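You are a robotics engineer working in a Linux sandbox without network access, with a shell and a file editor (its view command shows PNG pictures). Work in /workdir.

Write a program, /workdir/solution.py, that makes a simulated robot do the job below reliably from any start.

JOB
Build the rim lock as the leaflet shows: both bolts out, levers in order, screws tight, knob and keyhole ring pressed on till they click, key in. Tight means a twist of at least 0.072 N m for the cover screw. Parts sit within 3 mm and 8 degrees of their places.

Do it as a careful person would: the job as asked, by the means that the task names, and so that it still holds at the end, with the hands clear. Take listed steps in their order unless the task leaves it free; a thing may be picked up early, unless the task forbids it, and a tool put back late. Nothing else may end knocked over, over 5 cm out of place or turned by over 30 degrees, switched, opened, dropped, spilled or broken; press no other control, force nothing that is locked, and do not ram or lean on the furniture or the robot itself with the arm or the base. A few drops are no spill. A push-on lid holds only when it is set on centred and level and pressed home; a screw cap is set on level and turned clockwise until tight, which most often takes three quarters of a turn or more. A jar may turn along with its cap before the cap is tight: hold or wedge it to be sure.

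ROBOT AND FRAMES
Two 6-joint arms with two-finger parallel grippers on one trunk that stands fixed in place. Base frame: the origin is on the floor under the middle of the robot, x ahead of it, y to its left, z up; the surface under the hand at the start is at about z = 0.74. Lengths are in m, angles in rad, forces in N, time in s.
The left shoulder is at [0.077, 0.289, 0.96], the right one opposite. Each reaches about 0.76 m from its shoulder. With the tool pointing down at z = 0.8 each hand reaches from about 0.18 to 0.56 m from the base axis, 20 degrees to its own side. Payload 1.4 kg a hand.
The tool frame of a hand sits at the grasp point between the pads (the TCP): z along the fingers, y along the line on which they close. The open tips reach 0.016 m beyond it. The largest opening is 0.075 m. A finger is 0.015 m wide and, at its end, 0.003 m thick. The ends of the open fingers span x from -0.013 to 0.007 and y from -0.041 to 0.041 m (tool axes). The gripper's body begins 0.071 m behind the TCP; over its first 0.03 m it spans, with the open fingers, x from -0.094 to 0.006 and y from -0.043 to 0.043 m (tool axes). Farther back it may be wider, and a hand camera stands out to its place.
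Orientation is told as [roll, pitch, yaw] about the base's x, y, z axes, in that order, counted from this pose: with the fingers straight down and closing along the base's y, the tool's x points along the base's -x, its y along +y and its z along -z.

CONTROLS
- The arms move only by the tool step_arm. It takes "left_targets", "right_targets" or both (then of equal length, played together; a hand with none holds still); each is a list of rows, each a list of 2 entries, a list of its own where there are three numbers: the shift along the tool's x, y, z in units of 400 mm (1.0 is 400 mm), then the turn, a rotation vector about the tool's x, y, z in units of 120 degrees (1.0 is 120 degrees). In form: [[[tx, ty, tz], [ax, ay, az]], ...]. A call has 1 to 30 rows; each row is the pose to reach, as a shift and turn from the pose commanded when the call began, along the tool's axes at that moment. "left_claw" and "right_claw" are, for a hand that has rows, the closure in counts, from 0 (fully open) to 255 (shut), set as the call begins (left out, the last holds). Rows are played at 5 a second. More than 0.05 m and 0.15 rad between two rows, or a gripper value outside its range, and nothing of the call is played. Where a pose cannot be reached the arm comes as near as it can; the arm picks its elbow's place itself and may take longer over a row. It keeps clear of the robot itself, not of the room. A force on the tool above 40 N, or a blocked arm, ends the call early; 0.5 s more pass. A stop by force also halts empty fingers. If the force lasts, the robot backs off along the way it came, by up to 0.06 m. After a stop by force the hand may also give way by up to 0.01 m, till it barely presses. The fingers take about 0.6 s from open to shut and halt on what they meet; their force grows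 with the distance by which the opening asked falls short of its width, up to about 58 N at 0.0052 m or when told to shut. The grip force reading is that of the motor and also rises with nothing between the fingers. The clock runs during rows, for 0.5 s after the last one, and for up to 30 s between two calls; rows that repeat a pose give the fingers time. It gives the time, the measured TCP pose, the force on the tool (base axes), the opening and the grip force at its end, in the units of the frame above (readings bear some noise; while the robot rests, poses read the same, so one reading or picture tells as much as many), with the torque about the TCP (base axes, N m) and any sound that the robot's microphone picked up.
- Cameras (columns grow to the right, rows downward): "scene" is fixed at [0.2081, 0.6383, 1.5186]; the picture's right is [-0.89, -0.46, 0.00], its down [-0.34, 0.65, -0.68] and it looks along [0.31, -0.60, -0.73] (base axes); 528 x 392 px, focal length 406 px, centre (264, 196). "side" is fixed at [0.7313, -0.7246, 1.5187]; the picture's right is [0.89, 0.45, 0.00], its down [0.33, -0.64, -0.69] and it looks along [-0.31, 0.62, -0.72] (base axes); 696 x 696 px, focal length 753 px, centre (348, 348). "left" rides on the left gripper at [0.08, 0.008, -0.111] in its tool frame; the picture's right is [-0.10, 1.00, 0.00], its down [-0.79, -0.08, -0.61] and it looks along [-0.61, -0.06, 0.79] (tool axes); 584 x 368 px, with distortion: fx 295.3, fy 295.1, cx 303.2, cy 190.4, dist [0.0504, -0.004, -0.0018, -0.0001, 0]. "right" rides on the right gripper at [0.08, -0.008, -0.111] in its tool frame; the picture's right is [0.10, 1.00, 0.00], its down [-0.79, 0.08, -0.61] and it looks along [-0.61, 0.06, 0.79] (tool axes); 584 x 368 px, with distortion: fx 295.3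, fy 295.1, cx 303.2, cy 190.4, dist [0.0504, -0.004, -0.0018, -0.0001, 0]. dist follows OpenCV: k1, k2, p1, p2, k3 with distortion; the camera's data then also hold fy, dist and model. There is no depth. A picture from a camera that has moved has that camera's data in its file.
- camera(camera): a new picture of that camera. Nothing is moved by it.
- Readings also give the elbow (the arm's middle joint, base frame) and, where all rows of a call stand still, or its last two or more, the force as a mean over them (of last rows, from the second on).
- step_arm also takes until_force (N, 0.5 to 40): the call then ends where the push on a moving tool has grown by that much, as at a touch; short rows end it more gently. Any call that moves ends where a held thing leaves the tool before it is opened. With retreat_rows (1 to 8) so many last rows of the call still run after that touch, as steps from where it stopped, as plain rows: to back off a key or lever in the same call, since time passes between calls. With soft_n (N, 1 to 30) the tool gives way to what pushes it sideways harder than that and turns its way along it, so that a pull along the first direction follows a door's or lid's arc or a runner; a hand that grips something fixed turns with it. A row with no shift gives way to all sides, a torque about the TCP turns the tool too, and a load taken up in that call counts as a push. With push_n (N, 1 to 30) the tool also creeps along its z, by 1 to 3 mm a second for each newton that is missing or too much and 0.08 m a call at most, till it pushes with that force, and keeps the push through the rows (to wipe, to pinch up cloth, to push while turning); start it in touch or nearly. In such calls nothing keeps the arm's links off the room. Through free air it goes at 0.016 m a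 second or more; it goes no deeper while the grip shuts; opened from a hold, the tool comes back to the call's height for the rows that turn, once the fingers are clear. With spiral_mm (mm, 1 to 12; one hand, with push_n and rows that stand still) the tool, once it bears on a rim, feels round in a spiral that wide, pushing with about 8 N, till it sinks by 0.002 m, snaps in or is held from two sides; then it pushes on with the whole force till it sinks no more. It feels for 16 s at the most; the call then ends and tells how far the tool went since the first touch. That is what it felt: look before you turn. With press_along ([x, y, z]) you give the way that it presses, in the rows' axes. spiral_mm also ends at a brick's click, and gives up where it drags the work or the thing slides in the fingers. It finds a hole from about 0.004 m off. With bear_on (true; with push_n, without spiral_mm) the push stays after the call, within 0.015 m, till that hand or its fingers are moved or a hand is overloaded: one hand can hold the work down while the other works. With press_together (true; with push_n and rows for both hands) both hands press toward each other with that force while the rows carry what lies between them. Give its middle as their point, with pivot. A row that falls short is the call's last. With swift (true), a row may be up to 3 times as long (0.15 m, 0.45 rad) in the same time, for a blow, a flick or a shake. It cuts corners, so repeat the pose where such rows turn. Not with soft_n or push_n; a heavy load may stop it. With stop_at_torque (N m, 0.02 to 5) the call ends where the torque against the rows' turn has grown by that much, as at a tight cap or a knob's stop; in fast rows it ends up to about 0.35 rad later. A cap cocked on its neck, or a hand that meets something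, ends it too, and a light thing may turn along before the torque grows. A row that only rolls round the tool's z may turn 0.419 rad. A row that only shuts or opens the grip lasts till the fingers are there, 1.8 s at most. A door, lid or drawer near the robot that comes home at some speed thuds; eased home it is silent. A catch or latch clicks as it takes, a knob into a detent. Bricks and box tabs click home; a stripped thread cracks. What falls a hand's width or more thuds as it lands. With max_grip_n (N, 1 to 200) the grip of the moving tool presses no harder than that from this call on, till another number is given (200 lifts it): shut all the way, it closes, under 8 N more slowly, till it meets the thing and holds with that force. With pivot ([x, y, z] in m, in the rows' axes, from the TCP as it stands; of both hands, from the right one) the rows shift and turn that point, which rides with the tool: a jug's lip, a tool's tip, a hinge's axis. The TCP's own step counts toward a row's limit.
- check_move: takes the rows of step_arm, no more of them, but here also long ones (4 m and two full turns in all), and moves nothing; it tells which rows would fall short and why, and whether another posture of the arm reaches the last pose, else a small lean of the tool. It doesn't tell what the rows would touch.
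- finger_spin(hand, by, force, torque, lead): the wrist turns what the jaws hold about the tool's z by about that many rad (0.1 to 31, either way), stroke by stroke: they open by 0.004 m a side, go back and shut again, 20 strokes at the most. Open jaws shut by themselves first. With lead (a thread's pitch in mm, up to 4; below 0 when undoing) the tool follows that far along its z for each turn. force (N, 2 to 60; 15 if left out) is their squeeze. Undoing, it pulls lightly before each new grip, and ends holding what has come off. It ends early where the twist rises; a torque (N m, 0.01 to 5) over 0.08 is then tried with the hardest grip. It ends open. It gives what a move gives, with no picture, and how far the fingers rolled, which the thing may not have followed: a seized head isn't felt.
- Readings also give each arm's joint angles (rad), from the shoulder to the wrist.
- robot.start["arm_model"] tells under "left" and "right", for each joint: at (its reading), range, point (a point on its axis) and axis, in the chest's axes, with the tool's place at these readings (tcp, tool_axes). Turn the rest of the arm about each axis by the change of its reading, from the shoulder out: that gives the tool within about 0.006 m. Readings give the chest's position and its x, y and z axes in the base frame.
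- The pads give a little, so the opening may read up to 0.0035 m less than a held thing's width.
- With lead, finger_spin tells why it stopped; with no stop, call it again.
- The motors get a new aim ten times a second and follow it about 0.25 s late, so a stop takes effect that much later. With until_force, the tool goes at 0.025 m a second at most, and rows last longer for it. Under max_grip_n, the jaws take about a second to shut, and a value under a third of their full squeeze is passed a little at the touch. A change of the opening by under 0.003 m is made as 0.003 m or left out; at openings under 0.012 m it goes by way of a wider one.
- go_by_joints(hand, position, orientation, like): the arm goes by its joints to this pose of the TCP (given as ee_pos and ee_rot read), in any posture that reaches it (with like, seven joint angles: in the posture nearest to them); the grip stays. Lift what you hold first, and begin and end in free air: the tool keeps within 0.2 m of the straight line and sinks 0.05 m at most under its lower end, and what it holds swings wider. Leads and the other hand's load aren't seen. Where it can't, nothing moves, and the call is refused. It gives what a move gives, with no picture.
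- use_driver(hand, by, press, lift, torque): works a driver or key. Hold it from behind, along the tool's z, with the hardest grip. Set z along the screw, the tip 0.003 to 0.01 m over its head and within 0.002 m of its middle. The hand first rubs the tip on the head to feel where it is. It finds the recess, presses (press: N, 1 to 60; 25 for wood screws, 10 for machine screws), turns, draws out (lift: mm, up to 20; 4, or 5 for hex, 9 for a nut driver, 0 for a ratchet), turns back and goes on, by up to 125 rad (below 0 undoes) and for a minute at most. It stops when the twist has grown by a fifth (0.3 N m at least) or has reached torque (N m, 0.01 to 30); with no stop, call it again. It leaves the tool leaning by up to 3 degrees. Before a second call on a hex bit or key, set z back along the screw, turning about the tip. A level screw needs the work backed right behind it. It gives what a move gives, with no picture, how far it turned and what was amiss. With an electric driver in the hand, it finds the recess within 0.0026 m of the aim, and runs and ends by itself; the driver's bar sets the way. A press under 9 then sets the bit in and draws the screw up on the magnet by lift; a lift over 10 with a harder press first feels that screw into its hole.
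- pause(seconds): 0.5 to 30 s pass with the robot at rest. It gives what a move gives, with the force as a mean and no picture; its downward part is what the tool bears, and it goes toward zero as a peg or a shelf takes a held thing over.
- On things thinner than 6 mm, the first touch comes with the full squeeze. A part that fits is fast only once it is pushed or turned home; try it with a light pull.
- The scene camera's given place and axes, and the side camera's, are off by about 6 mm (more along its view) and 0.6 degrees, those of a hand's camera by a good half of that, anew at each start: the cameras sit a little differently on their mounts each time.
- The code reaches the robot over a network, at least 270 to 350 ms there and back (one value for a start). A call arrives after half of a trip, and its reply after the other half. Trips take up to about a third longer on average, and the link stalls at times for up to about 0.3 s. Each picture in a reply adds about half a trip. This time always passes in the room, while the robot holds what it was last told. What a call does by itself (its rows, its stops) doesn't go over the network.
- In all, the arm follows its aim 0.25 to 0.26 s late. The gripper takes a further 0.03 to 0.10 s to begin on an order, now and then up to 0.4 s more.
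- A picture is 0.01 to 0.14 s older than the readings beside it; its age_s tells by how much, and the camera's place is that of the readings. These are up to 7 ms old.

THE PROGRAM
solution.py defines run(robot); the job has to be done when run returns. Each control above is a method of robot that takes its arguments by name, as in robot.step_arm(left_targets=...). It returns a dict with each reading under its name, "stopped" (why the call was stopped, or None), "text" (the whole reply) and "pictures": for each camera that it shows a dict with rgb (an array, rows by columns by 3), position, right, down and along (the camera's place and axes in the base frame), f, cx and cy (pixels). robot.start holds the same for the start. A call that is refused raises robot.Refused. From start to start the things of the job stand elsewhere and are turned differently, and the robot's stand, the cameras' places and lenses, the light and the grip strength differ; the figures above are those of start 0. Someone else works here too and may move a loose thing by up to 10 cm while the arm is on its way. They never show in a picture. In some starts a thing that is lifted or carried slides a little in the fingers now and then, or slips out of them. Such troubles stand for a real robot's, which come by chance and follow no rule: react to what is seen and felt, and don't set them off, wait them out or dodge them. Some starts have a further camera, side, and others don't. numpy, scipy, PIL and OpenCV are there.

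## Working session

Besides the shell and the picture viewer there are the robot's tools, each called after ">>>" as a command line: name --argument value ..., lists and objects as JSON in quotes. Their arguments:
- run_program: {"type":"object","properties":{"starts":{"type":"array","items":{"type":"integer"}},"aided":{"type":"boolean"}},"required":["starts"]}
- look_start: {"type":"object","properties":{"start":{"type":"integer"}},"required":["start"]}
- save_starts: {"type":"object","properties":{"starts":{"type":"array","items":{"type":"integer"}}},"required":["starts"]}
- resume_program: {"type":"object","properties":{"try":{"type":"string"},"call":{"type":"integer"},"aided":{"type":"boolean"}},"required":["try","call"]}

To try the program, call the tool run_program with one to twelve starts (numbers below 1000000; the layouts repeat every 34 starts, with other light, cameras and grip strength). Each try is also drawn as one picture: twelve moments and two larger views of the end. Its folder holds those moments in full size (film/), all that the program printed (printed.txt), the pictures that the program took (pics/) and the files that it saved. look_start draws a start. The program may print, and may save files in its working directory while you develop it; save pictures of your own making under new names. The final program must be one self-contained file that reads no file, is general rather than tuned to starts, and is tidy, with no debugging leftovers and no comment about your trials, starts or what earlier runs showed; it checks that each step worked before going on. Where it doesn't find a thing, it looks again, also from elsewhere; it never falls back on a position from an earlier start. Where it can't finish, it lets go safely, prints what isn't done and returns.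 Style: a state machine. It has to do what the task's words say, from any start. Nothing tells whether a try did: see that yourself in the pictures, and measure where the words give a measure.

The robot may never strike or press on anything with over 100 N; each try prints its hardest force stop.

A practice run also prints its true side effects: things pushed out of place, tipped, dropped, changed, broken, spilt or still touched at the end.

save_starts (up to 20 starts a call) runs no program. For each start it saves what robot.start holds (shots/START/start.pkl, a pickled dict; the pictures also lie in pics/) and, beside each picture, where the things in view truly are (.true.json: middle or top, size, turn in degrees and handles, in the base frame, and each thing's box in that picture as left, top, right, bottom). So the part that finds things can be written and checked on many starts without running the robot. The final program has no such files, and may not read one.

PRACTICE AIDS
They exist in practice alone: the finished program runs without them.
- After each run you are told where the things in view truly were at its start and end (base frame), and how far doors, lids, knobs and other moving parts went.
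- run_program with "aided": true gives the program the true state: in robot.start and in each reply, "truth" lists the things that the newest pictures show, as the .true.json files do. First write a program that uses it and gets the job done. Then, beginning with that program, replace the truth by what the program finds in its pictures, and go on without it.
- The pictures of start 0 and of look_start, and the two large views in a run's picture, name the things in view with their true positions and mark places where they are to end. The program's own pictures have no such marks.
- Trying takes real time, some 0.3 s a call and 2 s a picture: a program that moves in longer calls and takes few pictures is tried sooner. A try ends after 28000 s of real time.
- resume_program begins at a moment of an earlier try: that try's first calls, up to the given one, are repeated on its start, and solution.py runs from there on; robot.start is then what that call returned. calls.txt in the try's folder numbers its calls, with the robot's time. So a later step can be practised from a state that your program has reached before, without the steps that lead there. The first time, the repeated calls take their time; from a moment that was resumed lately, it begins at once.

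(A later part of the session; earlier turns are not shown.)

```bash
cd /workdir && ls && wc -l src/*.py && cat src/a_head.py src/f_arm.py
```

```text
bak
dev
pics
runs
shots
solution.py
src
start0
tools
    95 src/a_head.py
   256 src/b_shape.py
    77 src/c_shapes.py
   119 src/d_view.py
    71 src/d_wfit.py
   135 src/e_find.py
    65 src/e_kin.py
   287 src/f_arm.py
   189 src/g_parts.py
    84 src/h_calib.py
   154 src/i_bench.py
   207 src/j_plan.py
   101 src/k_hold.py
    68 src/k_screw.py
   156 src/l_job.py
  2064 total
"""Builds the rim lock with two arms, guided by the hand cameras.

Lengths are in millimetres and poses are 4x4 matrices in the robot's base frame.
"""
import itertools
from dataclasses import dataclass, field

import cv2
import numpy as np
from scipy import ndimage
from scipy.spatial import ConvexHull
from scipy.spatial.transform import Rotation

TABLE = 740.0
X, Y, Z = np.eye(3)
HAND_DOWN = np.diag([-1.0, 1.0, -1.0])


class Setback(Exception):
    """A step did not work out; the state machine may try it again."""


# ---------------------------------------------------------------- poses

def unit(v):
    return v / (np.linalg.norm(v, axis=-1, keepdims=True) + 1e-12)


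def rot(vector):
    return Rotation.from_rotvec(vector).as_matrix()


def turn(axis, degrees):
    return rot(np.asarray(axis) * np.radians(degrees))


def rotvec(matrix):
    return Rotation.from_matrix(matrix).as_rotvec()


def pose(p=(0, 0, 0), r=None):
    t = np.eye(4)
    t[:3, 3] = p
    if r is not None:
        t[:3, :3] = r
    return t


def flat(x, y, z, yaw=0.0):
    return pose((x, y, z), turn(Z, yaw))


def inv(t):
    return pose(-t[:3, :3].T @ t[:3, 3], t[:3, :3].T)


def apply(t, points):
    return np.asarray(points) @ t[:3, :3].T + t[:3, 3]


def apply_each(poses, points):
    return points @ np.swapaxes(poses[..., :3, :3], -1, -2) + poses[..., None, :3, 3]


def shifted(t, by):
    return pose(t[:3, 3] + by, t[:3, :3])


def nudged(t, twist, about):
    """Shifts t by twist[:3] and turns it by twist[3:] round the point `about`."""
    r = rot(twist[3:])
    return pose(about + twist[:3] + r @ (t[:3, 3] - about), r @ t[:3, :3])


def twist_between(a, b, point):
    """The shift of a point of a thing, and its turn, as it goes from pose a to pose b."""
    return np.r_[apply(b, point) - apply(a, point), rotvec(b[:3, :3] @ a[:3, :3].T)]


def angle_between(a, b):
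    return np.degrees(np.linalg.norm(rotvec(a[:3, :3] @ b[:3, :3].T)))


def heading(v):
    return np.degrees(np.arctan2(v[1], v[0]))


def steps(limit, step):
    return np.arange(-int(limit / step), int(limit / step) + 1) * step


def sigmas(shift, degrees):
    return np.r_[np.ones(3) * shift, np.radians(np.ones(3) * degrees)]



# ---------------------------------------------------------------- one arm

def hand_points(opening):
    """Points on the fingers, palm, wrist and camera, in the tool's frame."""
    points = []
    for z in (16, 14, 11, 8, 4, 0, -5, -11, -18, -26, -37, -50):
        back, front, inner, outer = (np.interp(-z, -FINGER[:, 0], column) for column in FINGER.T[1:])
        points += [(x, side * (opening / 2 + y), z) for x in np.linspace(back, front, 5 if z > 6 else 7)
                   for y in (inner, outer) for side in (1, -1)]
    points += itertools.product(np.linspace(-94, 9, 6), np.linspace(-48, 48, 6), [-55])
    points += itertools.product((-94, -44, 9), (-48, 48), (-80, -105))
    points += itertools.product((-85, -44, -5), (-38, 38), (-140, -200))
    points += itertools.product((40, 74, 102), (-20, 20), (-104, -132))
    return np.array(points)


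def hand_shapes(opening):
    return [(FINGERS[side], pose((0, side * opening / 2, 0))) for side in (1, -1)] + [(PALM, pose())]


def platform_gap(points):
    """How far points stay from the platform that the arms stand on."""
    return np.maximum(points[..., 0] - 160, points[..., 2] - 860)


def glide(start, end, stride=30.0, with_start=False):
    """Evenly spaced poses on the straight way from start to end."""
    shift, swing = end[:3, 3] - start[:3, 3], rotvec(end[:3, :3] @ start[:3, :3].T)
    count = int(max(np.linalg.norm(shift) / stride, np.linalg.norm(swing) / 0.1)) + 1
    return [nudged(start, np.r_[shift, swing] * k / count, start[:3, 3]) for k in range(not with_start, count + 1)]


def camera_pose(picture):
    axes = np.array([picture["right"], picture["down"], picture["along"]]).T
    return pose(np.array(picture["position"]) * 1000, Rotation.from_matrix(axes).as_matrix())


class Arm:
    """Moves one hand in true coordinates and takes its pictures.

    The motors' readings are off by a constant angle and a little sag at each joint, and the
    camera and the shoulder sit a little off their mounts. `errors` holds all that once it has
    been measured. The first joint also has some play, which is kept track of as it turns.
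    """
    SAFE_HEIGHT, HEADROOM = TABLE + 125, 22
    LAG = np.array([2.2, 4.3, 1.5, 1.0, 3.7, 3.3]) / 1000
    ERROR_DOUBT = np.r_[np.radians([2.0] * 6), 5e-5, 8e-5, 2e-4, 2e-4, sigmas(1.2, 0.4), sigmas(5, 0.7)]
    PLAY = 0.0015
    ATTITUDES = [turn(Z, yaw) @ turn(Y, -tilt) @ turn(X, lean) @ HAND_DOWN
                 for yaw in range(-165, 180, 15) for tilt in (-20, -10, 0, 10, 20, 30) for lean in (-15, 0, 15)]

    def __init__(self, robot, side):
        self.robot, self.side = robot, side
        self.sign = 1 if side == "left" else -1
        self.linkage = Linkage(robot.start["arm_model"][side], np.array(robot.start["chest position"]))
        self.swing, self.play_taken = 0.0, 0.0
        self.take(robot.start)
        self.lose_aim()
        self.mount = inv(self.reading) @ camera_pose(robot.start["pictures"][side])
        self.errors = np.zeros(len(self.ERROR_DOUBT))
        self.lag, self.load, self.droop = np.zeros(6), np.zeros((0, 3)), np.zeros(6)
        self.roof, self.charted = lambda points: TABLE + 35, False

    def take(self, reply):
        """Keeps the readings of a reply."""
        orientation = Rotation.from_euler("xyz", reply[f"{self.side}_ee_rot"]).as_matrix() @ HAND_DOWN
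        reading = pose(np.array(reply[f"{self.side}_ee_pos"]) * 1000, orientation)
        swing = self.linkage.joints(reading)[0]
        self.swing, self.play_taken = swing, np.clip(self.play_taken + self.swing - swing, -self.PLAY, self.PLAY)
        self.reading = nudged(reading, np.r_[0, 0, 0, Z * self.play_taken], self.linkage.base)
        self.opening = reply[f"{self.side}_opening"] * 1000
        self.reply = reply

    # ---- readings and true poses

    def camera(self, reading, errors):
        joints = self.linkage.joints(reading)
        frames = self.linkage.frames(joints)
        weight = apply(reading, (-44, 0, -110))
        levers = [np.cross(f[:3, k], f[:3, 3] - weight)[2] for f, k in zip(frames[1:5], Linkage.AXES[1:5])]
        joints += errors[:6] + np.r_[0, errors[6:10] * levers, 0]
        camera = self.linkage.tool(joints) @ self.mount @ pose(errors[10:13], rot(errors[13:16]))
        return nudged(camera, errors[16:], self.linkage.base)

    def true_pose(self, reading):
        return self.camera(reading, self.errors) @ inv(self.mount)

    @property
    def tool(self):
        return self.true_pose(self.reading)

    def rough_joints(self, tools):
        shoulder = nudged(pose(), self.errors[16:], self.linkage.base)
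        mount = self.mount @ pose(self.errors[10:13], rot(self.errors[13:16]))
        return self.linkage.joints(inv(shoulder) @ tools @ self.mount @ inv(mount)) - self.errors[:6]

    def leeway(self, tools):
        return self.linkage.leeway(self.rough_joints(tools))

    def reading_for(self, tool):
        if self.leeway(tool) < -3:
            raise Setback(f"a pose is out of the {self.side} arm's reach")
        reading = self.linkage.tool(self.rough_joints(tool))
        return reading @ inv(self.true_pose(reading)) @ tool

    # ---- moves

    def lose_aim(self):
        self.aim, self.aim_known = self.reading, False

    def try_play(self, aims, **options):
        """Commands a row of poses, given as the motors read them, and tells whether it was played to its end."""
        for chunk in np.array_split(np.array(aims), (len(aims) - 1) // 30 + 1):
            rows = [[list(s[:3, 3] / 400), list(np.degrees(rotvec(s[:3, :3])) / 120)] for s in inv(self.aim) @ chunk]
            self.take(self.robot.step_arm(**{f"{self.side}_targets": rows}, **options))
            for turned in np.nan_to_num(np.diff(self.linkage.joints(np.array([self.aim, *chunk])), axis=0)):
                self.lag = np.clip(self.lag + turned, -self.LAG, self.LAG)
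            self.aim = chunk[-1]
            if self.reply["stopped"] or "out of reach" in self.reply["text"]:
                self.lose_aim()
                return False
        return True

    def play(self, aims, **options):
        if not self.try_play(aims, **options):
            raise Setback(self.reply["stopped"] or f"the {self.side} hand fell short of a pose")

    def aim_for(self, target, start):
        """The aim that ends on a pose when coming from `start`: past it by as much as friction and load hold back."""
        joints, before = (self.linkage.joints(reading) for reading in (self.reading_for(target), start))
        return self.linkage.tool(joints + np.nan_to_num(self.LAG * np.tanh((joints - before) / 0.004)) + self.droop)

    def move(self, target, stride=15.0):
        self.play(glide(self.aim, self.aim_for(target, self.reading), stride))

    def as_read(self, way):
        """A true direction as the motors read it here."""
        return np.linalg.solve((np.array([self.true_pose(shifted(self.reading, axis))[:3, 3] for axis in (X, Y, Z)])
                                - self.tool[:3, 3]).T, way)

    def lower(self, depth, way=Z):
        self.play(glide(self.aim, shifted(self.aim, -depth * self.as_read(way)), 3.0))

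    def aside(self):
        return turn(Z, np.degrees(self.swing) + 60) @ X * 4

    def hop(self, landing, height=4.0, way=Z):
        """Rises, and comes down on a new aim. It always swings in the same way, which makes the friction repeat."""
        up = self.as_read(way)
        self.play([*glide(shifted(self.aim, up * height), shifted(landing, up * height + self.aside()), 15.0, True),
                   *glide(shifted(landing, up * (height + 2)), landing, 3.0, True)])

    def settle(self, target, within=1.0, point=(0, 0, 0), way=Z):
        """Hops onto a pose in free air, and again with a corrected aim, until a point of the tool lies that near its place."""
        landing = self.aim_for(target, shifted(self.reading_for(target), 6 * way + self.aside()))
        for _ in range(4):
            self.hop(landing, way=way)
            miss = twist_between(self.tool, target, point)
            if np.linalg.norm(miss[:3]) > 12:
                break
            if np.linalg.norm(miss[:3] - 0.6 * way * (miss[:3] @ way)) < within and np.linalg.norm(miss[3:]) < 0.012:
                return
            landing = nudged(self.aim, miss * (0.9, 0.9, 0.9, 0.6, 0.6, 0.6), apply(self.aim, point))
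        if np.linalg.norm(miss[:3]) > 4:
            raise Setback(f"something is in the way of the {self.side} hand")

    def land(self, target, way, height, touch=False):
        """Lines the fingertips up at some height before a pose, and goes straight on to it, or till they touch there."""
        tips = 16 * Z
        self.settle(shifted(target, height * way), 0.7, tips, way)
        self.lower((apply(self.tool, tips) - apply(target, tips)) @ way + touch, way)
        if (short := (self.tool - target)[2, 3] + touch) > 1.2:
            self.lower(min(short, 2.5))

    def strain(self, point):
        """How far the aim lies beyond where a point of the tool has got to."""
        return apply(self.aim, point) - apply(self.reading, point)

    def outline(self, joints):
        """Where the points of the hand and of its load truly are at some joint angles."""
        return apply(self.true_pose(self.linkage.tool(joints)), np.vstack([hand_points(self.opening), self.load]))

    def lifted(self, joints, rise):
        """Joint angles with the tool that much higher. Near its limits the arm draws in and the wrist gives way."""
        inward = -turn(Z, np.degrees(joints[0])) @ X
        options = self.linkage.joints(np.array([shifted(self.linkage.tool(joints), Z * rise + inward * by)
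                                                for by in np.linspace(0, rise, 8)]))
        bent = np.nan_to_num(options[:, 2], nan=-np.pi) > min(joints[2], self.linkage.STRETCHED + 0.06) - 1e-6
        chosen = options[bent.argmax()] if bent.any() else joints
        return np.clip(chosen, self.linkage.limits[:, 0] + 0.02, self.linkage.limits[:, 1] - 0.02)

    def route(self, start, end, level):
        """Joint angles for the way up, across and down, with the hand and its load crossing above a level."""
        def climb(joints):
            rise = max(0.0, level - self.outline(joints)[:, 2].min())
            return [self.lifted(joints, by) for by in np.linspace(0, rise, int(rise / 20) + 2)]
        up, down = climb(start), climb(end)
        across = np.linspace(up[-1], down[-1], int(np.abs(down[-1] - up[-1]).max() / 0.09) + 2)
        return up, [climb(joints)[-1] for joints in across], down[::-1]

    def travel(self, target):
        """Goes to a pose in free air, no higher than it takes to clear what lies beneath the way."""
        start, end = self.linkage.joints(self.reading), self.linkage.joints(self.reading_for(target))
        points = np.vstack([self.outline(joints) for joints in self.route(start, end, self.SAFE_HEIGHT)[1]])
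        spare = (points[:, 2] - self.roof(points)).min() - self.HEADROOM if self.charted else 0
        up, across, down = self.route(start, end, self.SAFE_HEIGHT - max(spare, 0))
        if not self.aim_known:
            self.follow(self.linkage.tool(np.array(up)))
            self.regain_aim()
            up = up[-1:]
        self.follow(self.linkage.tool(np.array([*up[1:], *across, *down]) + self.droop))
        if len(self.load):
            self.weigh()

    def weigh(self):
        """Measures, in free air, by how much the load pulls the joints down."""
        behind = np.nan_to_num(self.linkage.joints(self.aim) - self.linkage.joints(self.reading) - self.lag)
        self.droop = behind - np.clip(behind, -self.LAG, self.LAG)

    def unload(self):
        self.load, self.droop = np.zeros((0, 3)), np.zeros(6)

    def follow(self, poses):
        self.play([aim for a, b in zip([self.aim, *poses], poses) for aim in glide(a, b, 40.0)])

    def regain_aim(self):
        """Commands an absolute pose, so that the relative rows count from a known one."""
        angles = Rotation.from_matrix(self.aim[:3, :3] @ HAND_DOWN).as_euler("xyz")
        self.take(self.robot.go_by_joints(hand=self.side, position=list(self.aim[:3, 3] / 1000),
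                                          orientation=list(angles)))
        self.aim_known = True

    def set_opening(self, width, force=200):
        claw = int(np.clip(round(255 * (1 - width / WIDEST)), 0, 255))
        self.play([self.aim] * (4 if force > 8 else 8), max_grip_n=force, **{f"{self.side}_claw": claw})

    def park(self):
        rest = pose((230, self.sign * 400, 960), turn(Z, self.sign * 20) @ HAND_DOWN)
        if np.linalg.norm((self.tool - rest)[:3, 3]) > 40:
            self.travel(rest)

    # ---- pictures

    def place(self, view):
        """Sets the camera's pose and the hand's shapes of a picture by the present calibration."""
        view.camera = self.camera(view.reading, self.errors)
        view.hand = [(shape, inv(self.mount) @ where) for shape, where in view.shapes]

    def look(self):
        self.take(self.robot.pause(seconds=0.5))
        view = View(self.robot.camera(camera=self.side)["pictures"][self.side])
        view.arm, view.reading, view.shapes = self, self.reading, hand_shapes(self.opening)
        self.place(view)
        return view

    def find_eye(self, pictures):
        """Measures where the camera sits on the hand, from pictures of the open fingers."""
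        hand = pose(Z * 2 * TABLE)
        match = Match([View(picture, hand @ self.mount) for picture in pictures], OPEN_JAWS)
        sight = pose(hand[:3, 3], self.mount[:3, :3])
        jaws = match.search(hand, sight, steps(12, 0.7), steps(12, 0.7), steps(9, 3), [0], [0], [0])
        self.mount = inv(match.refine(jaws, hand, sigmas(4, 0.4))) @ hand @ self.mount

    def vantages(self, spot, distances):
        """Reachable poses from which the camera has a spot in plain sight, and how poor each view is."""
        sight = self.mount[:3, :3] @ unit(np.array([0, -0.27, 1]))
        tools = np.array([pose(spot - r @ (self.mount[:3, 3] + sight * d), r) for d in distances for r in self.ATTITUDES])
        slants = np.degrees(np.arccos(-tools[:, 2, :3] @ sight))
        flaws = np.maximum(slants, 22) + np.repeat(distances, len(self.ATTITUDES)) / 8 - min(distances) / 8
        ok = self.leeway(tools) > 5
        points = apply_each(tools[ok], hand_points(WIDEST)[::3])
        out, up = points[..., 0], points[..., 2] - TABLE
        ok[ok] = ((points[..., 2] > self.roof(points) + 35) & (out < LEAFLET_FOOT + LEAFLET_SLOPE * up)
                  & (platform_gap(points) > 25)).all(1)
        return tools[ok], flaws[ok]

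    def effort(self, tools):
        """Degrees by which the busiest joint has to turn to get to each pose."""
        return np.degrees(np.abs(self.rough_joints(tools) - self.linkage.joints(self.reading)).max(-1))

    def look_at(self, spot, distances):
        tools, flaws = self.vantages(spot, distances)
        if not len(tools):
            raise Setback(f"the {self.side} camera cannot be brought to a place")
        self.travel(tools[np.argmin(flaws + 0.25 * self.effort(tools))])
        return self.look()
```

```bash
cd /workdir && cat src/l_job.py
```

```text
# ---------------------------------------------------------------- the job

class Job:
    """The state machine. Each state is a method that returns the next one, or None at the end."""

    def __init__(self, robot):
        self.bench = Bench([Arm(robot, side) for side in ("right", "left")])
        self.part = self.plan = self.hold = None

    def survey(self):
        for arm in self.bench.arms:
            arm.park()
        self.bench.survey()
        return self.next_part

    def next_part(self):
        self.part = next((part for part in self.bench.parts if not part.fitted), None)
        return self.examine if self.part else self.finish

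    def examine(self):
        if self.part.cue == "tint":
            self.confirm(self.bench.look_at(self.part.middle))
        return self.choose

    def choose(self):
        self.plan = Planner(self.bench, self.part).best()
        return self.pick

    def confirm(self, view):
        part = self.part
        match = Match([view], part.shape, self.bench.others(part), part.cue)
        yaws = [0] if part.is_round(part.where) else steps(9, 3)
        score, part.where = track(match, part.at_rest(part.where), pose(part.middle), sigmas((1.5, 1.5, 0.5), (0.3, 0.3, 3)),
                                  (steps(7, 1), steps(7, 1), [0], [0], [0], yaws))
        return score

    def pick(self):
        arm, part, grip = self.bench.use(self.plan.arm), self.part, self.plan.grip
        way = way_in(part.where @ grip.tool)
        arm.set_opening(grip.width + grip.slack + 6)
        arm.travel(shifted(part.where @ grip.tool, 45 * way))
        self.confirm(arm.look())
        arm.set_opening(grip.width + grip.slack)
        arm.settle(shifted(part.where @ grip.tool, 18 * way), 2.5, 16 * Z, way)
        self.confirm(arm.look())
        arm.land(part.where @ grip.tool, way, 12, hand_at(part.where @ grip.tool, grip.width)[:, 2].min() < TABLE + 1)
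        self.hold = Hold(self.bench, arm, part, grip, part.where)
        if not self.hold.firm:
            raise Setback(f"the fingers missed the {part.name}")
        self.hold.inspect(arm.look(), part.cue)
        arm.move(shifted(arm.tool, 45 * Z), 8.0)
        arm.weigh()
        self.hold.inspect(arm.look(), part.cue)
        return self.fit if self.plan.stop is None else self.hand_over if self.plan.taker else self.set_down

    def set_down(self):
        hold, stop = self.hold, self.plan.stop
        hold.arm.travel(hold.tool_for(shifted(stop, 35 * Z)))
        hold.inspect(hold.arm.look(), self.part.cue)
        hold.bring(shifted(stop, 6 * Z), 2.0)
        hold.sink(stop, hold.arm.strain(apply(hold.in_hand, self.part.tip))[2])
        hold.let_go(40 * way_in(hold.arm.tool))
        self.hold = None
        self.part.where = self.part.at_rest(self.part.where)
        self.confirm(hold.arm.look())
        return self.choose

    def hand_over(self):
        giving, taker, grip, part = self.hold, self.plan.taker, self.plan.taker_grip, self.part
        giver = giving.arm
        giver.travel(giving.tool_for(self.plan.stop))
        giving.inspect(giver.look(), part.cue)
        taker.set_opening(grip.width + grip.slack)
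        where = giving.where
        taker.travel(where @ grip.tool @ pose(-45 * Z))
        fingers = [(shape, giver.tool @ place) for shape, place in hand_shapes(giver.opening)]
        for back in (18, 0):
            match = Match([taker.look()], part.shape, fingers, part.cue)
            frame = pose(apply(where, part.shape.centre), taker.tool[:3, :3])
            _, where = track(match, where, frame, sigmas(1.2, 1), (steps(5, 1), steps(5, 1), [0], [0], [0], steps(3, 3)))
            taker.settle(where @ grip.tool @ pose(-back * Z), 1.0)
        self.hold = Hold(self.bench, taker, part, grip, where)
        giving.let_go(-45 * giver.tool[:3, 2])
        giver.park()
        self.hold.inspect(taker.look(), part.cue)
        return self.fit

    def fit(self):
        hold, part, bench = self.hold, self.part, self.bench
        arm, home = hold.arm, bench.case.where @ part.home
        if not Planner(bench, part).face_home(hold):
            raise Setback(f"the {part.name} sits badly in the fingers")
        arm.travel(hold.tool_for(shifted(home, Z * (part.entry + 18))))
        for _ in range(3):
            view = arm.look()
            hold.inspect(view, "shade")
            home = bench.sight_lock(view, part, hold.where) @ part.home
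            hold.bring(shifted(home, Z * (part.entry + 5)), 2.5)
            view = arm.look()
            hold.inspect(view, "shade")
            home = bench.sight_lock(view, part, hold.where) @ part.home
            arm.hop(shifted(arm.aim, Z * (part.entry + 3) - hold.offset(home)))
            if hold.feel_in(shifted(home, Z * part.drop)):
                break
            arm.move(hold.tool_for(shifted(home, Z * (part.entry + 12))), 8.0)
        else:
            raise Setback(f"the {part.name} would not go in")
        if part.finish == "press":
            return self.press_home
        hold.let_go(Z * (part.entry + 22))
        self.hold = None
        part.where = shifted(bench.case.where @ part.home, Z * (4 if part.finish else 0))
        return self.screw_down if part.finish else self.check

    def press_home(self):
        hold, part = self.hold, self.part
        arm, home = hold.arm, self.bench.case.where @ part.home
        for force in (8, 16, 24, 30):
            arm.try_play([arm.aim] * 10, push_n=force, press_along=list(arm.aim[:3, :3].T @ -arm.as_read(Z)))
            say("press", force, tw(twist_between(home, hold.where, part.tip)), arm.reply[arm.side + "_wrist_force"], arm.opening, arm.reply["stopped"])
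            arm.lose_aim()
            if "click" in arm.reply["text"]:
                break
        arm.play([arm.aim] * 2)
        hold.let_go(Z * (part.entry + 22))
        self.hold = None
        part.where = home
        return self.check

    def screw_down(self):
        screw = self.part
        spinner = Spinner(self.bench, screw)
        height = spinner.measure()
        for _ in range(6):
            spinner.run_down(max(height, 1.0))
            height = spinner.measure()
            if height < 2 and spinner.tighten():
                screw.where, screw.fitted = self.bench.case.where @ screw.home, True
                return self.next_part
        raise Setback(f"the {screw.name} would not tighten")

    def check(self):
        arm, part = self.plan.taker or self.plan.arm, self.part
        view = arm.look()
        match = Match([view], part.shape, self.bench.others(part), part.cue)
        home = self.bench.sight_lock(view, part, part.where) @ part.home
        track(match, home, pose(apply(home, part.shape.centre)), sigmas((1, 1, 0.5), (1, 1, 2)),
              (steps(6, 1), steps(6, 1), [0], [0], [0], steps(9, 3)))
        part.fitted = True
        return self.next_part

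    def finish(self):
        for arm in self.bench.arms:
            arm.park()
```

```bash
cd /workdir && cat src/g_parts.py src/h_calib.py src/i_bench.py
```

```text
# ---------------------------------------------------------------- the parts and how to hold them

PAD = np.array([(x, 0, z) for z in np.arange(16, -12, -0.25) for x in np.arange(-27, 5.2, 0.25)
                if x >= -6.8 - (16 - z) * 0.735])
TILTS = steps(60, 7.5)
SPINS = [flat(0, 0, 0, yaw) for yaw in range(0, 360, 15)]


@dataclass
class Grip:
    tool: np.ndarray    # the tool's pose in the part's frame
    width: float
    slack: float        # how much wider than that the fingers come to it
    cost: float
    final: bool         # the part can be put home in this grip


def pinches(point, across, width, beyond, cost=0.0, final=True, down=-Z, tilts=TILTS, leans=(0,), slack=8.0):
    """Grips that close along `across` on a point, with the fingertips that far beyond it."""
    grips = []
    for tilt in tilts:
        r = turn(Y, tilt)
        depths = PAD @ r[2]
        spot = PAD[np.abs(depths - depths.max() + beyond) < 0.2].mean(0)
        for y, lean in itertools.product((across, -across), leans):
            axes = np.c_[np.cross(y, down), y, down] @ turn(X, lean)
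            grips.append(Grip(pose(point - axes @ r @ spot, axes @ r), width, slack,
                              cost + (lean / 12) ** 2, final and not lean))
    return grips


def round_about(point, width, beyond, yaws, cost=0.0):
    return [grip for yaw in yaws for grip in pinches(point, turn(Z, yaw) @ X, width, beyond, cost)]


def any_way(point, across, width, beyond, cost=1.0, down=-Z):
    """Grips from all sides on a line through a part. They only serve to carry it."""
    return [grip for quarter in range(4) for grip in pinches(point, across, width, beyond, cost, False,
                                                             turn(across, 90 * quarter) @ down, steps(45, 15), (-15, 0, 15))]


def askew(point, width, beyond, down):
    """Grips on a lying rod that bring it round as the fingers close."""
    return [grip for skew in (-40, -20, 20, 40)
            for grip in pinches(point, turn(down, skew) @ X, width, beyond, 1.5 + (skew / 25) ** 2, False, down,
                                steps(45, 15), (-15, 0, 15), 10 + abs(skew) / 4)]


def lying(shape, rotation=np.eye(3), height=0.0):
    """The pose in which a shape, so turned, rests with its middle over the origin."""
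    corners = np.vstack(shape.corners) @ rotation.T
    low, high = corners.min(0), corners.max(0)
    return pose((*-(low + high)[:2] / 2, height - low[2]), rotation)


@dataclass(eq=False)
class Thing:
    """Something on the bench, and how to know it in a picture."""
    name: str
    shape: Shape
    colour: str
    rests: list = None          # poses in which it may lie, the likeliest first
    mark: Shape = None          # the piece of it that has the colour, if not all
    ground: str = "table"       # what is seen round that piece; None for anything else
    cue: str = "shade"          # what shows its edges best against the table
    rock: float = 0.0           # mm and degrees by which it may lie off its resting pose
    twins: list = None          # turns that leave it as it was
    where: np.ndarray = None
    tumbled: bool = False       # it lies in none of its resting poses
    dismissed: list = field(default_factory=list)

    def __post_init__(self):
        self.rests = self.rests or [lying(self.shape)]
        self.twins = np.array(self.twins or [pose()])

    @property
    def middle(self):
        return apply(self.where, self.shape.centre)

    @property
    def looseness(self):
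        """The spread of its pose, in base axes, about a fair guess of where it lies."""
        return sigmas((5, 5, self.rock or 0.3), (self.rock or 0.2, self.rock or 0.2, 8))

    def at_rest(self, where):
        """The resting pose that is nearest to a fitted one."""
        if self.rock or self.tumbled:
            return where
        rest, twin = min(itertools.product(self.rests, self.twins), key=lambda pair: np.linalg.norm(
            (pair[0][2] - (where @ pair[1])[2] + (0, 0, 0, TABLE)) * (50, 50, 50, 1)))
        turned = (where @ twin)[:3, :3] @ rest[:3, :3].T
        place = flat(0, 0, TABLE, heading(turned[:2, 0] + turned[1::-1, 1] * (1, -1))) @ rest
        return shifted(place, (apply(where, self.shape.centre) - apply(place, self.shape.centre)) * (1, 1, 0))

    def is_round(self, where):
        return len(self.twins) >= len(SPINS) and abs(where[2, 2]) > 0.9

    def apart(self, a, b):
        """By how many mm and degrees two poses of it differ."""
        shift = np.linalg.norm(twist_between(a, b, self.shape.centre)[:3])
        if len(self.twins) >= len(SPINS):
            cosine = a[:3, 2] @ b[:3, 2]
            return shift, np.degrees(np.arccos(min(1.0, abs(cosine) if self.shape in (SPRING, RING) else cosine)))
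        return shift, min(angle_between(a @ twin, b) for twin in self.twins)


@dataclass(eq=False)
class Part(Thing):
    """A piece of the lock, and how it goes in."""
    home: np.ndarray = None     # its pose in the case's frame
    entry: float = 0.0          # how far above its home it begins to be guided
    drop: float = 0.0           # how far above its home the fingers may stop
    enough: float = 1.3         # up to this far above its home it counts as in
    tip: tuple = (0, 0, 0)      # the point of it that has the least room going in
    grips: list = None
    finish: str = None          # "screw" or "press", if it has to be made fast
    failed_grips: list = field(default_factory=list)
    fitted: bool = False

    def shunned(self, tools):
        """An extra cost on the grips that are like one that has failed."""
        return sum(1.5 * np.exp(((tools[:, :3, :3] * t[:3, :3]).sum((1, 2)) - 3) * 4) for t in self.failed_grips)


def fixtures():
    return (Thing("case", CASE, "dark", [pose()], mark=Shape(box(-75, 75, -56, 56, 8, RIM)), ground="warm"),
            Thing("lever rack", RACK, "warm"), Thing("spindle stand", STAND, "warm"))


def works():
    """The parts that go into the case, in the leaflet's order."""
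    yield Part("deadbolt", DEADBOLT, "warm", home=pose((*PIVOT, FLOOR)), entry=19, tip=(30, 0, 0),
               grips=pinches((78, 0, 9), Y, 24, 3) + pinches((101, 0, 10), Y, 24, 2, 1)
               + pinches((88.5, 0, 10), X, 36.1, 4, 0.3) + any_way((80, 0, 8), Y, 24, 3)
               + any_way((80, 0, 8), Z, 16, 3, down=Y) + any_way((35, 0, 1.5), Y, 20, 2, 2))
    tail = Shape(Prism(arc(0, 0, 9.5, 98, 262) + [(31, -13.8), (31, 10), (20.3, 12.3)], 0, 3))
    flat_grips = (pinches((42, 0, 1.5), Y, 28, 2.3) + pinches((42, 0, 1.5), Y, 28, 1.3, 0.5)
                  + pinches((12.4, 0, 1.5), X, 43.8, 1.3, 3, False, slack=4.5)
                  + pinches((60, 0, 1.5), X, 8, 1.3, 3.5, False, slack=4.5)
                  + any_way((42, 0, 1.5), Y, 28, 2.5, 2) + any_way((55, 0, 1.5), Y, 28, 1.5, 2)
                  + any_way((0, 0, 1.5), Y, 19.2, 1.5, 2) + any_way((20, 0, 1.5), Z, 3, 0.5, 2, Y))
    for k, colour in enumerate(("red", "yellow", "green", "blue", "white")):
        yield Part(f"{colour} lever", LEVER, colour, [lying(LEVER, height=14), lying(LEVER)], tail, None,
                   home=pose((*PIVOT, 15 + 3 * k)), entry=16 - 3 * k, drop=0.3, enough=1.6, grips=flat_grips)
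    yield Part("latch", LATCH, "warm", home=pose((-55.5, LATCH_LINE, FLOOR)), entry=19, tip=(85, 0, 0),
               grips=pinches((66, 0, 1.8), Y, 10, 1.8, 0.5) + pinches((127.5, 7, 11), X, 34, 2.5, 0.5)
               + any_way((119, 0, 8), Y, 20, 3, 0.5) + any_way((119, 0, 8), Z, 16, 3, down=Y)
               + any_way((85, 0, 1.8), Y, 10, 1.8))
    yield Part("follower", FOLLOWER, "warm", home=flat(*HUB, FLOOR, -90), entry=9,
               grips=round_about((0, 0, 15.3), 17.8, 2.7, range(0, 180, 15), 0.4)
               + round_about((0, 0, 13), 17.8, 4, range(60, 121, 15)) + any_way((0, 0, 9), Y, 17.8, 3)
               + any_way((0, 0, 9), Z, 18, 3, down=Y) + any_way((23, 0, 9.5), Y, 7, 2.5, 2))
    yield Part("spring", SPRING, "steel", [lying(SPRING, turn(Y, 90), 0.4)], cue="tint",
               twins=[spin @ pose(r=turn(X, flip)) for spin in SPINS[::2] for flip in (0, 180)],
               home=pose((40.5, LATCH_LINE, 21.5), turn(Y, 90)), entry=12.5, drop=2, enough=3.3,
               grips=pinches((0, 0, 0), Y, 12, 2.5, down=X) + pinches((0, 0, 0), Y, 12, 2.5, 0.7, down=X, slack=4.5)
               + any_way((0, 0, 8), Y, 12, 3) + pinches((0, 0, 0), Z, 27, 3.5, 2, False, down=X))


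def trim():
    """The cover and what goes onto it, in the leaflet's order."""
    yield Part("cover", COVER, "dark", [lying(COVER, height=8)], rock=12, home=pose((0, 0, RIM)), entry=4.3, tip=(-46, 0, 0),
               grips=[grip for off in steps(75, 15) for grip in round_about((*HUB, 9), 23.8, 5, [22 + off], (off / 35) ** 2)])
    level = turn(X, 79.5) @ -Z
    by_head = (pinches((0, 0, 15.9), X, 8.8, 3.5, tilts=[0]) + pinches((0, 0, 15.9), X, 8.8, 4, 1, down=level)
               + pinches((0, 0, 6.5), X, 4.9, 2.4, 0.5, False, level, leans=(-15, 0, 15))
               + pinches((0, 0, 15.9), X, 8.8, 2.5, 1.2, False, level, leans=(-20, -10, 10, 20))
               + askew((0, 0, 7), 4.9, 2.4, level))
    for name, hole in zip(("first", "second"), SCREW_HOLES):
        yield Part(f"{name} screw", SCREW, "steel", [lying(SCREW, turn(X, -79.5))], cue="tint", twins=SPINS,
                   home=pose((*hole, LID - 14)), entry=14, drop=10, enough=12, grips=by_head, finish="screw")
    yield Part("spindle", SPINDLE, "steel", twins=SPINS[::6], home=flat(*HUB, FLOOR), entry=33.5,
               grips=round_about((0, 0, 47), 7.7, 7, range(0, 90, 15)) + pinches((0, 0, 49), X, 7.7, 3.5, 1, down=Y)
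               + any_way((0, 0, 20), X, 8, 3.5))
    yield Part("rose", ROSE, "warm", twins=SPINS, home=pose((*HUB, LID)), entry=11.5,
               grips=pinches((0, 0, 1.2), X, 46, 1.2) + pinches((0, 0, 1.2), X, 46, 3, 1, False, Z)
               + pinches((0, 0, 1.2), X, 46, 3, 2, False, Y))
    yield Part("keyhole ring", RING, "warm", twins=[spin @ flip for spin in SPINS for flip in (pose(), pose(9 * Z, turn(X, 180)))],
               home=pose((*RING_SEAT, LID)), entry=4.2, enough=2.5, finish="press",
               grips=pinches((0, 0, 5.5), X, 32, 3.5) + pinches((0, 0, 4.5), X, 32, 3, 1, False, Y))
    yield Part("knob", KNOB, "white", twins=SPINS, home=pose((*HUB, 45.5)), entry=20.5, enough=15, finish="press",
               grips=pinches((0, 0, 32.3), X, 48.8, 10) + any_way((0, 0, 32.3), X, 48.8, 8) + any_way((0, 0, 8), X, 22.4, 4))
    level = turn(X, 97) @ -Z
    yield Part("key", KEY, "steel", [lying(KEY, turn(X, -97))], cue="tint", home=pose((*KEYHOLE, FLOOR)), entry=26,
               grips=pinches((0, 0, 76), Y, 3.6, 13) + pinches((0, 0, 73.5), X, 32, 7, 0.5)
               + [grip for z in (38, 26) for grip in pinches((0, 0, z), X, 6, 4, (38 - z) / 12, False, level, leans=steps(30, 10))]
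               + askew((0, 0, 38), 6, 4, level) + any_way((0, 0, 38), X, 6, 3, 1.5) + any_way((0, 0, 38), Y, 6, 3, 1.5))


# ---------------------------------------------------------------- calibration against the things on the bench

class Sighting:
    """A thing's pose relative to the camera, as one picture has it."""
    UNMODELLED = sigmas(0.4, 0.4)

    def __init__(self, match, thing, found):
        self.view, self.thing, self.score = match.views[0], thing, match.score(found)
        self.seen = inv(self.view.camera) @ found
        by_size = np.r_[(apply(found, thing.shape.centre) - self.view.eye) * 0.5 / thing.shape.radius, 0, 0, 0]
        self.weight = np.linalg.inv(2 * match.covariance + np.diag(self.UNMODELLED ** 2) + np.outer(by_size, by_size))

    def miss(self, errors):
        camera = self.view.arm.camera(self.view.reading, errors)
        return twist_between(self.thing.where, camera @ self.seen, self.thing.shape.centre)


def first_sighting(case, view):
    """Sights the case from a camera whose own pose is known only roughly."""
    fits = []
    for _, place in likely_places(case, pose(), [view], [], 1):
        middle = apply(place, CASE.centre)
        along, distance = unit(middle - view.eye), np.linalg.norm(middle - view.eye)
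        across = unit(np.cross(along, view.camera[:3, 1]))
        frame = pose(middle, np.c_[across, np.cross(along, across), along])
        for flip in (0, 180):
            match = Match([view], CASE)
            found = match.search(place @ flat(0, 0, 0, flip), frame, steps(10, 2), steps(10, 2),
                                 steps(0.081, 0.02) * distance, steps(4, 4), steps(4, 4), steps(4, 2))
            found = match.refine(match.refine(found, frame, sigmas(15, 4)), frame, sigmas(15, 4))
            fits.append(Sighting(match, case, found))
    fits.sort(key=lambda fit: -fit.score)
    return fits[0] if fits and fits[0].score > max(0.28, 1.12 * fits[1].score) else None


def next_sighting(thing, view, others):
    """Sights a thing whose place is known to some millimetres."""
    if view.sees(apply(thing.where, thing.shape.some(40)), others).mean() < 0.5:
        return None
    match, frame = Match([view], thing.shape, others, thing.cue), pose(apply(thing.where, thing.shape.centre))
    found = match.search(thing.where, frame, steps(7, 1), steps(7, 1), steps(4, 2), [0], [0], steps(1, 1))
    sighting = Sighting(match, thing, match.refine(found, frame, sigmas(6, 1.5)))
    return sighting if sighting.score > 0.33 else None


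def adjust(arms, sightings):
    """Sets the arms' errors and the things' poses so that all sightings agree."""
    things = list(dict.fromkeys(s.thing for s in sightings))
    doubts = [Arm.ERROR_DOUBT] * len(arms) + [thing.looseness * (10, 10, 1, 1, 1, 1) for thing in things]
    doubt = np.concatenate(doubts)
    slots = dict(zip([*arms, *things], np.split(np.arange(len(doubt)), np.cumsum([len(d) for d in doubts]))))
    state = np.concatenate([*[arm.errors for arm in arms], np.zeros(6 * len(things))])
    for thing in things:
        thing.where = thing.at_rest(thing.where)
    for tolerance in (1e4, 100, 20, 8, 8):
        normal, pull = np.diag(doubt ** -2.0), -state / doubt ** 2
        for s in sightings:
            errors, rows = s.view.arm.errors, np.zeros((6, len(doubt)))
            miss = s.miss(errors)
            rows[:, slots[s.thing]] = -np.eye(6)
            for slot, step in zip(slots[s.view.arm], np.diag(Arm.ERROR_DOUBT / 100)):
                rows[:, slot] = (s.miss(errors + step) - miss) / step.sum()
            weight = s.weight / (1 + miss @ s.weight @ miss / tolerance)
            normal += rows.T @ weight @ rows
            pull -= rows.T @ weight @ miss
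        step = np.linalg.solve(normal, pull)
        state += step
        for arm in arms:
            arm.errors = state[slots[arm]].copy()
        for thing in things:
            thing.where = nudged(thing.where, step[slots[thing]], apply(thing.where, thing.shape.centre))


def varied_vantages(arm, spot, count):
    """Poses that look at a spot from postures as unlike one another as can be, in a short round."""
    tools, slants = map(np.concatenate, zip(*[arm.vantages(spot, [d]) for d in (230, 290, 360, 430)]))
    tools = tools[slants <= max(45, np.median(slants))]
    joints = arm.rough_joints(tools) * (2, 1.5, 1.5, 1, 1.5, 0.6)
    chosen = [np.argmin(arm.effort(tools))]
    while len(chosen) < count:
        chosen.append(np.linalg.norm(joints[:, None] - joints[chosen], axis=2).min(1).argmax())
    return tools[sorted(chosen, key=lambda k: joints[k, 5])]


# ---------------------------------------------------------------- what is known of the bench

class Bench:
    """The things on the bench, where they are, and the pictures that tell so."""
    ROUNDS = (((260, 350), (260, 50), (460, 50), (650, 70), (670, 350), (470, 350)),
              ((250, 470), (230, 190), (380, 200), (560, 200), (730, 210), (590, 470), (400, 480)))

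    def __init__(self, arms):
        self.arms = arms
        self.case, self.rack, self.stand = fixtures()
        self.parts = [*works(), *trim()]
        self.named = {part.name: part for part in self.parts}
        self.views = []
        self.vacated = []
        self.rounds = 0
        self.clutter = None

    def others(self, *things):
        return [(other.shape, other.where) for other in (self.case, self.rack, self.stand, *self.parts)
                if other.where is not None and other not in things]

    def roof(self, points):
        """The height of whatever stands on the bench beneath or beside each point."""
        heights = self.clutter.roof(points)
        for shape, where in self.others():
            corners = apply(where, np.vstack(shape.corners))
            near = ((points > corners.min(0) - 20) & (points < corners.max(0) + 20))[..., :2].all(-1)
            heights[near] = np.maximum(heights[near], corners[:, 2].max())
        return heights

    def use(self, arm):
        """Gets the other arm out of the way of this one."""
        for other in self.arms:
            if other is not arm:
                other.park()
        return arm

    def look_at(self, spot, distances=(200, 230, 270, 340)):
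        """A picture of a spot from the hand that can see it from most nearly above."""
        def awkwardness(arm):
            tools, flaws = arm.vantages(spot, distances)
            return (flaws + 0.05 * arm.effort(tools)).min(initial=np.inf)
        return self.use(min(self.arms, key=awkwardness)).look_at(spot, distances)

    # ---- surveying

    def look_round(self):
        """Takes pictures of the whole bench, each time from other places than the time before."""
        views = []
        for arm in self.arms:
            self.use(arm).set_opening(WIDEST)
            views += [arm.look_at(np.array([x, arm.sign * y, TABLE]), [340]) for x, y in self.ROUNDS[self.rounds % 2]]
        self.rounds += 1
        return views

    def calibrate(self, sightings):
        adjust(self.arms, sightings)
        for view in self.views:
            view.arm.place(view)

    def settle_case(self, sightings):
        """Calibrates on the largest group of sightings of the case that agree."""
        poses = [sighting.view.camera @ sighting.seen for sighting in sightings]
        agree = np.array([[np.linalg.norm((a - b)[:3, 3]) < 50 and angle_between(a, b) < 15 for b in poses] for a in poses])
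        best = np.argmax(agree @ [sighting.score for sighting in sightings])
        self.case.where = poses[best]
        self.calibrate(list(itertools.compress(sightings, agree[best])))

    def survey(self):
        """Finds the case, measures the arms against it, and then finds everything else."""
        self.views += self.look_round()
        for arm in self.arms:
            own = [view for view in self.views if view.arm is arm]
            arm.find_eye([view.picture for view in own[:4]])
            for view in own:
                arm.place(view)
        sightings = list(filter(None, (first_sighting(self.case, view) for view in self.views)))
        if not sightings:
            raise Setback("the lock case was not found")
        self.settle_case(sightings)
        for arm in self.arms[::-1]:
            for tool in varied_vantages(self.use(arm), self.case.middle, 6):
                arm.travel(tool)
                self.views.append(arm.look())
                sightings += filter(None, [first_sighting(self.case, self.views[-1])])
        self.settle_case(sightings)
        plain = [part for part in self.parts if part.colour != "steel"]
        things = [self.rack, self.stand, *sorted(plain, key=lambda part: -part.shape.radius)]
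        for _ in range(2):
            for thing in things:
                self.locate(thing, self.views)
            self.calibrate([sighting for thing in (self.case, *things) if thing.where is not None
                            for view in self.views if (sighting := next_sighting(thing, view, self.others(thing)))])
        for part in sorted(set(self.parts) - set(plain), key=lambda part: (-part.shape.radius, part.name)):
            self.locate(part, self.views)
        self.clutter = Clutter(self.views, self.others())
        for arm in self.arms:
            arm.roof, arm.charted = self.roof, True

    def locate(self, thing, views, ghosts=()):
        """Looks for a thing in some pictures, and tells whether it was found."""
        if thing.shape is SPINDLE and self.stand.where is not None:
            thing.where = shifted(self.stand.where, Z * 4)
            return True
        for rest in thing.rests:
            bottom = TABLE + apply(rest, np.vstack(thing.shape.corners))[:, 2].min()
            known = [(shape, where) for shape, where in [*self.others(thing), *ghosts]
                     if shape is not RACK or bottom < TABLE + 10]
            for likelihood, where in search(thing, rest, views, known, 5 if thing.cue == "tint" else 2):
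                middle = apply(where, thing.shape.centre)
                if likelihood > 0.08 and all(np.linalg.norm(middle - d) > 12 for d in thing.dismissed):
                    thing.where = where
                    return True
        thing.where = None
        return False

    def sight_lock(self, view, part, where):
        """The case's pose as a close picture has it, with a part at `where` in the foreground."""
        cover = self.named["cover"]
        anchor, place = (cover, cover.home) if cover.fitted else (self.case, pose())
        match = Match([view], anchor.shape, [*self.others(anchor, part), (part.shape, where)])
        _, found = track(match, anchor.where, pose(anchor.middle), sigmas((1.5, 1.5, 0.6), (0.3, 0.3, 0.7)),
                         (steps(6, 1), steps(6, 1), [0], [0], [0], steps(2, 1)))
        return found @ inv(place)


class Clutter:
    """Where the table bears something that is none of the known things."""
    HEIGHT = 28

    def __init__(self, views, known):
        chart = Chart(views, TABLE + 3, known)
        taken = ndimage.binary_opening(chart.of("table") < -0.5, np.ones((4, 4)))
        broad = ndimage.binary_opening(taken & (chart.cells[..., 0] > LEAFLET_FOOT - 30), np.ones((20, 40)))
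        self.low = chart.low
        self.to_any, to_broad, within = (ndimage.distance_transform_edt(m) * Chart.CELL for m in (~taken, ~broad, broad))
        self.to_broad = to_broad - within if broad.any() else np.full(broad.shape, 999.0)

    def _at(self, distances, points):
        cells = np.clip(np.rint((points[..., :2] - self.low) / Chart.CELL), 0, np.array(distances.shape) - 1)
        return distances[tuple(np.moveaxis(cells.astype(int), -1, 0))]

    def gap(self, points):
        return np.maximum(self._at(self.to_any, points), points[..., 2] - TABLE - self.HEIGHT)

    def roof(self, points):
        tall = np.where(points[..., 0] > LEAFLET_FOOT + 80, 100, self.HEIGHT + 10)
        return TABLE + np.where(self._at(self.to_any, points) < 20, tall, 10)

    def leaflet_gap(self, points):
        """How far points stay in front of the broad things that lean at the back of the bench."""
        return self._at(self.to_broad, points) + LEAFLET_SLOPE * (points[..., 2] - TABLE)
```

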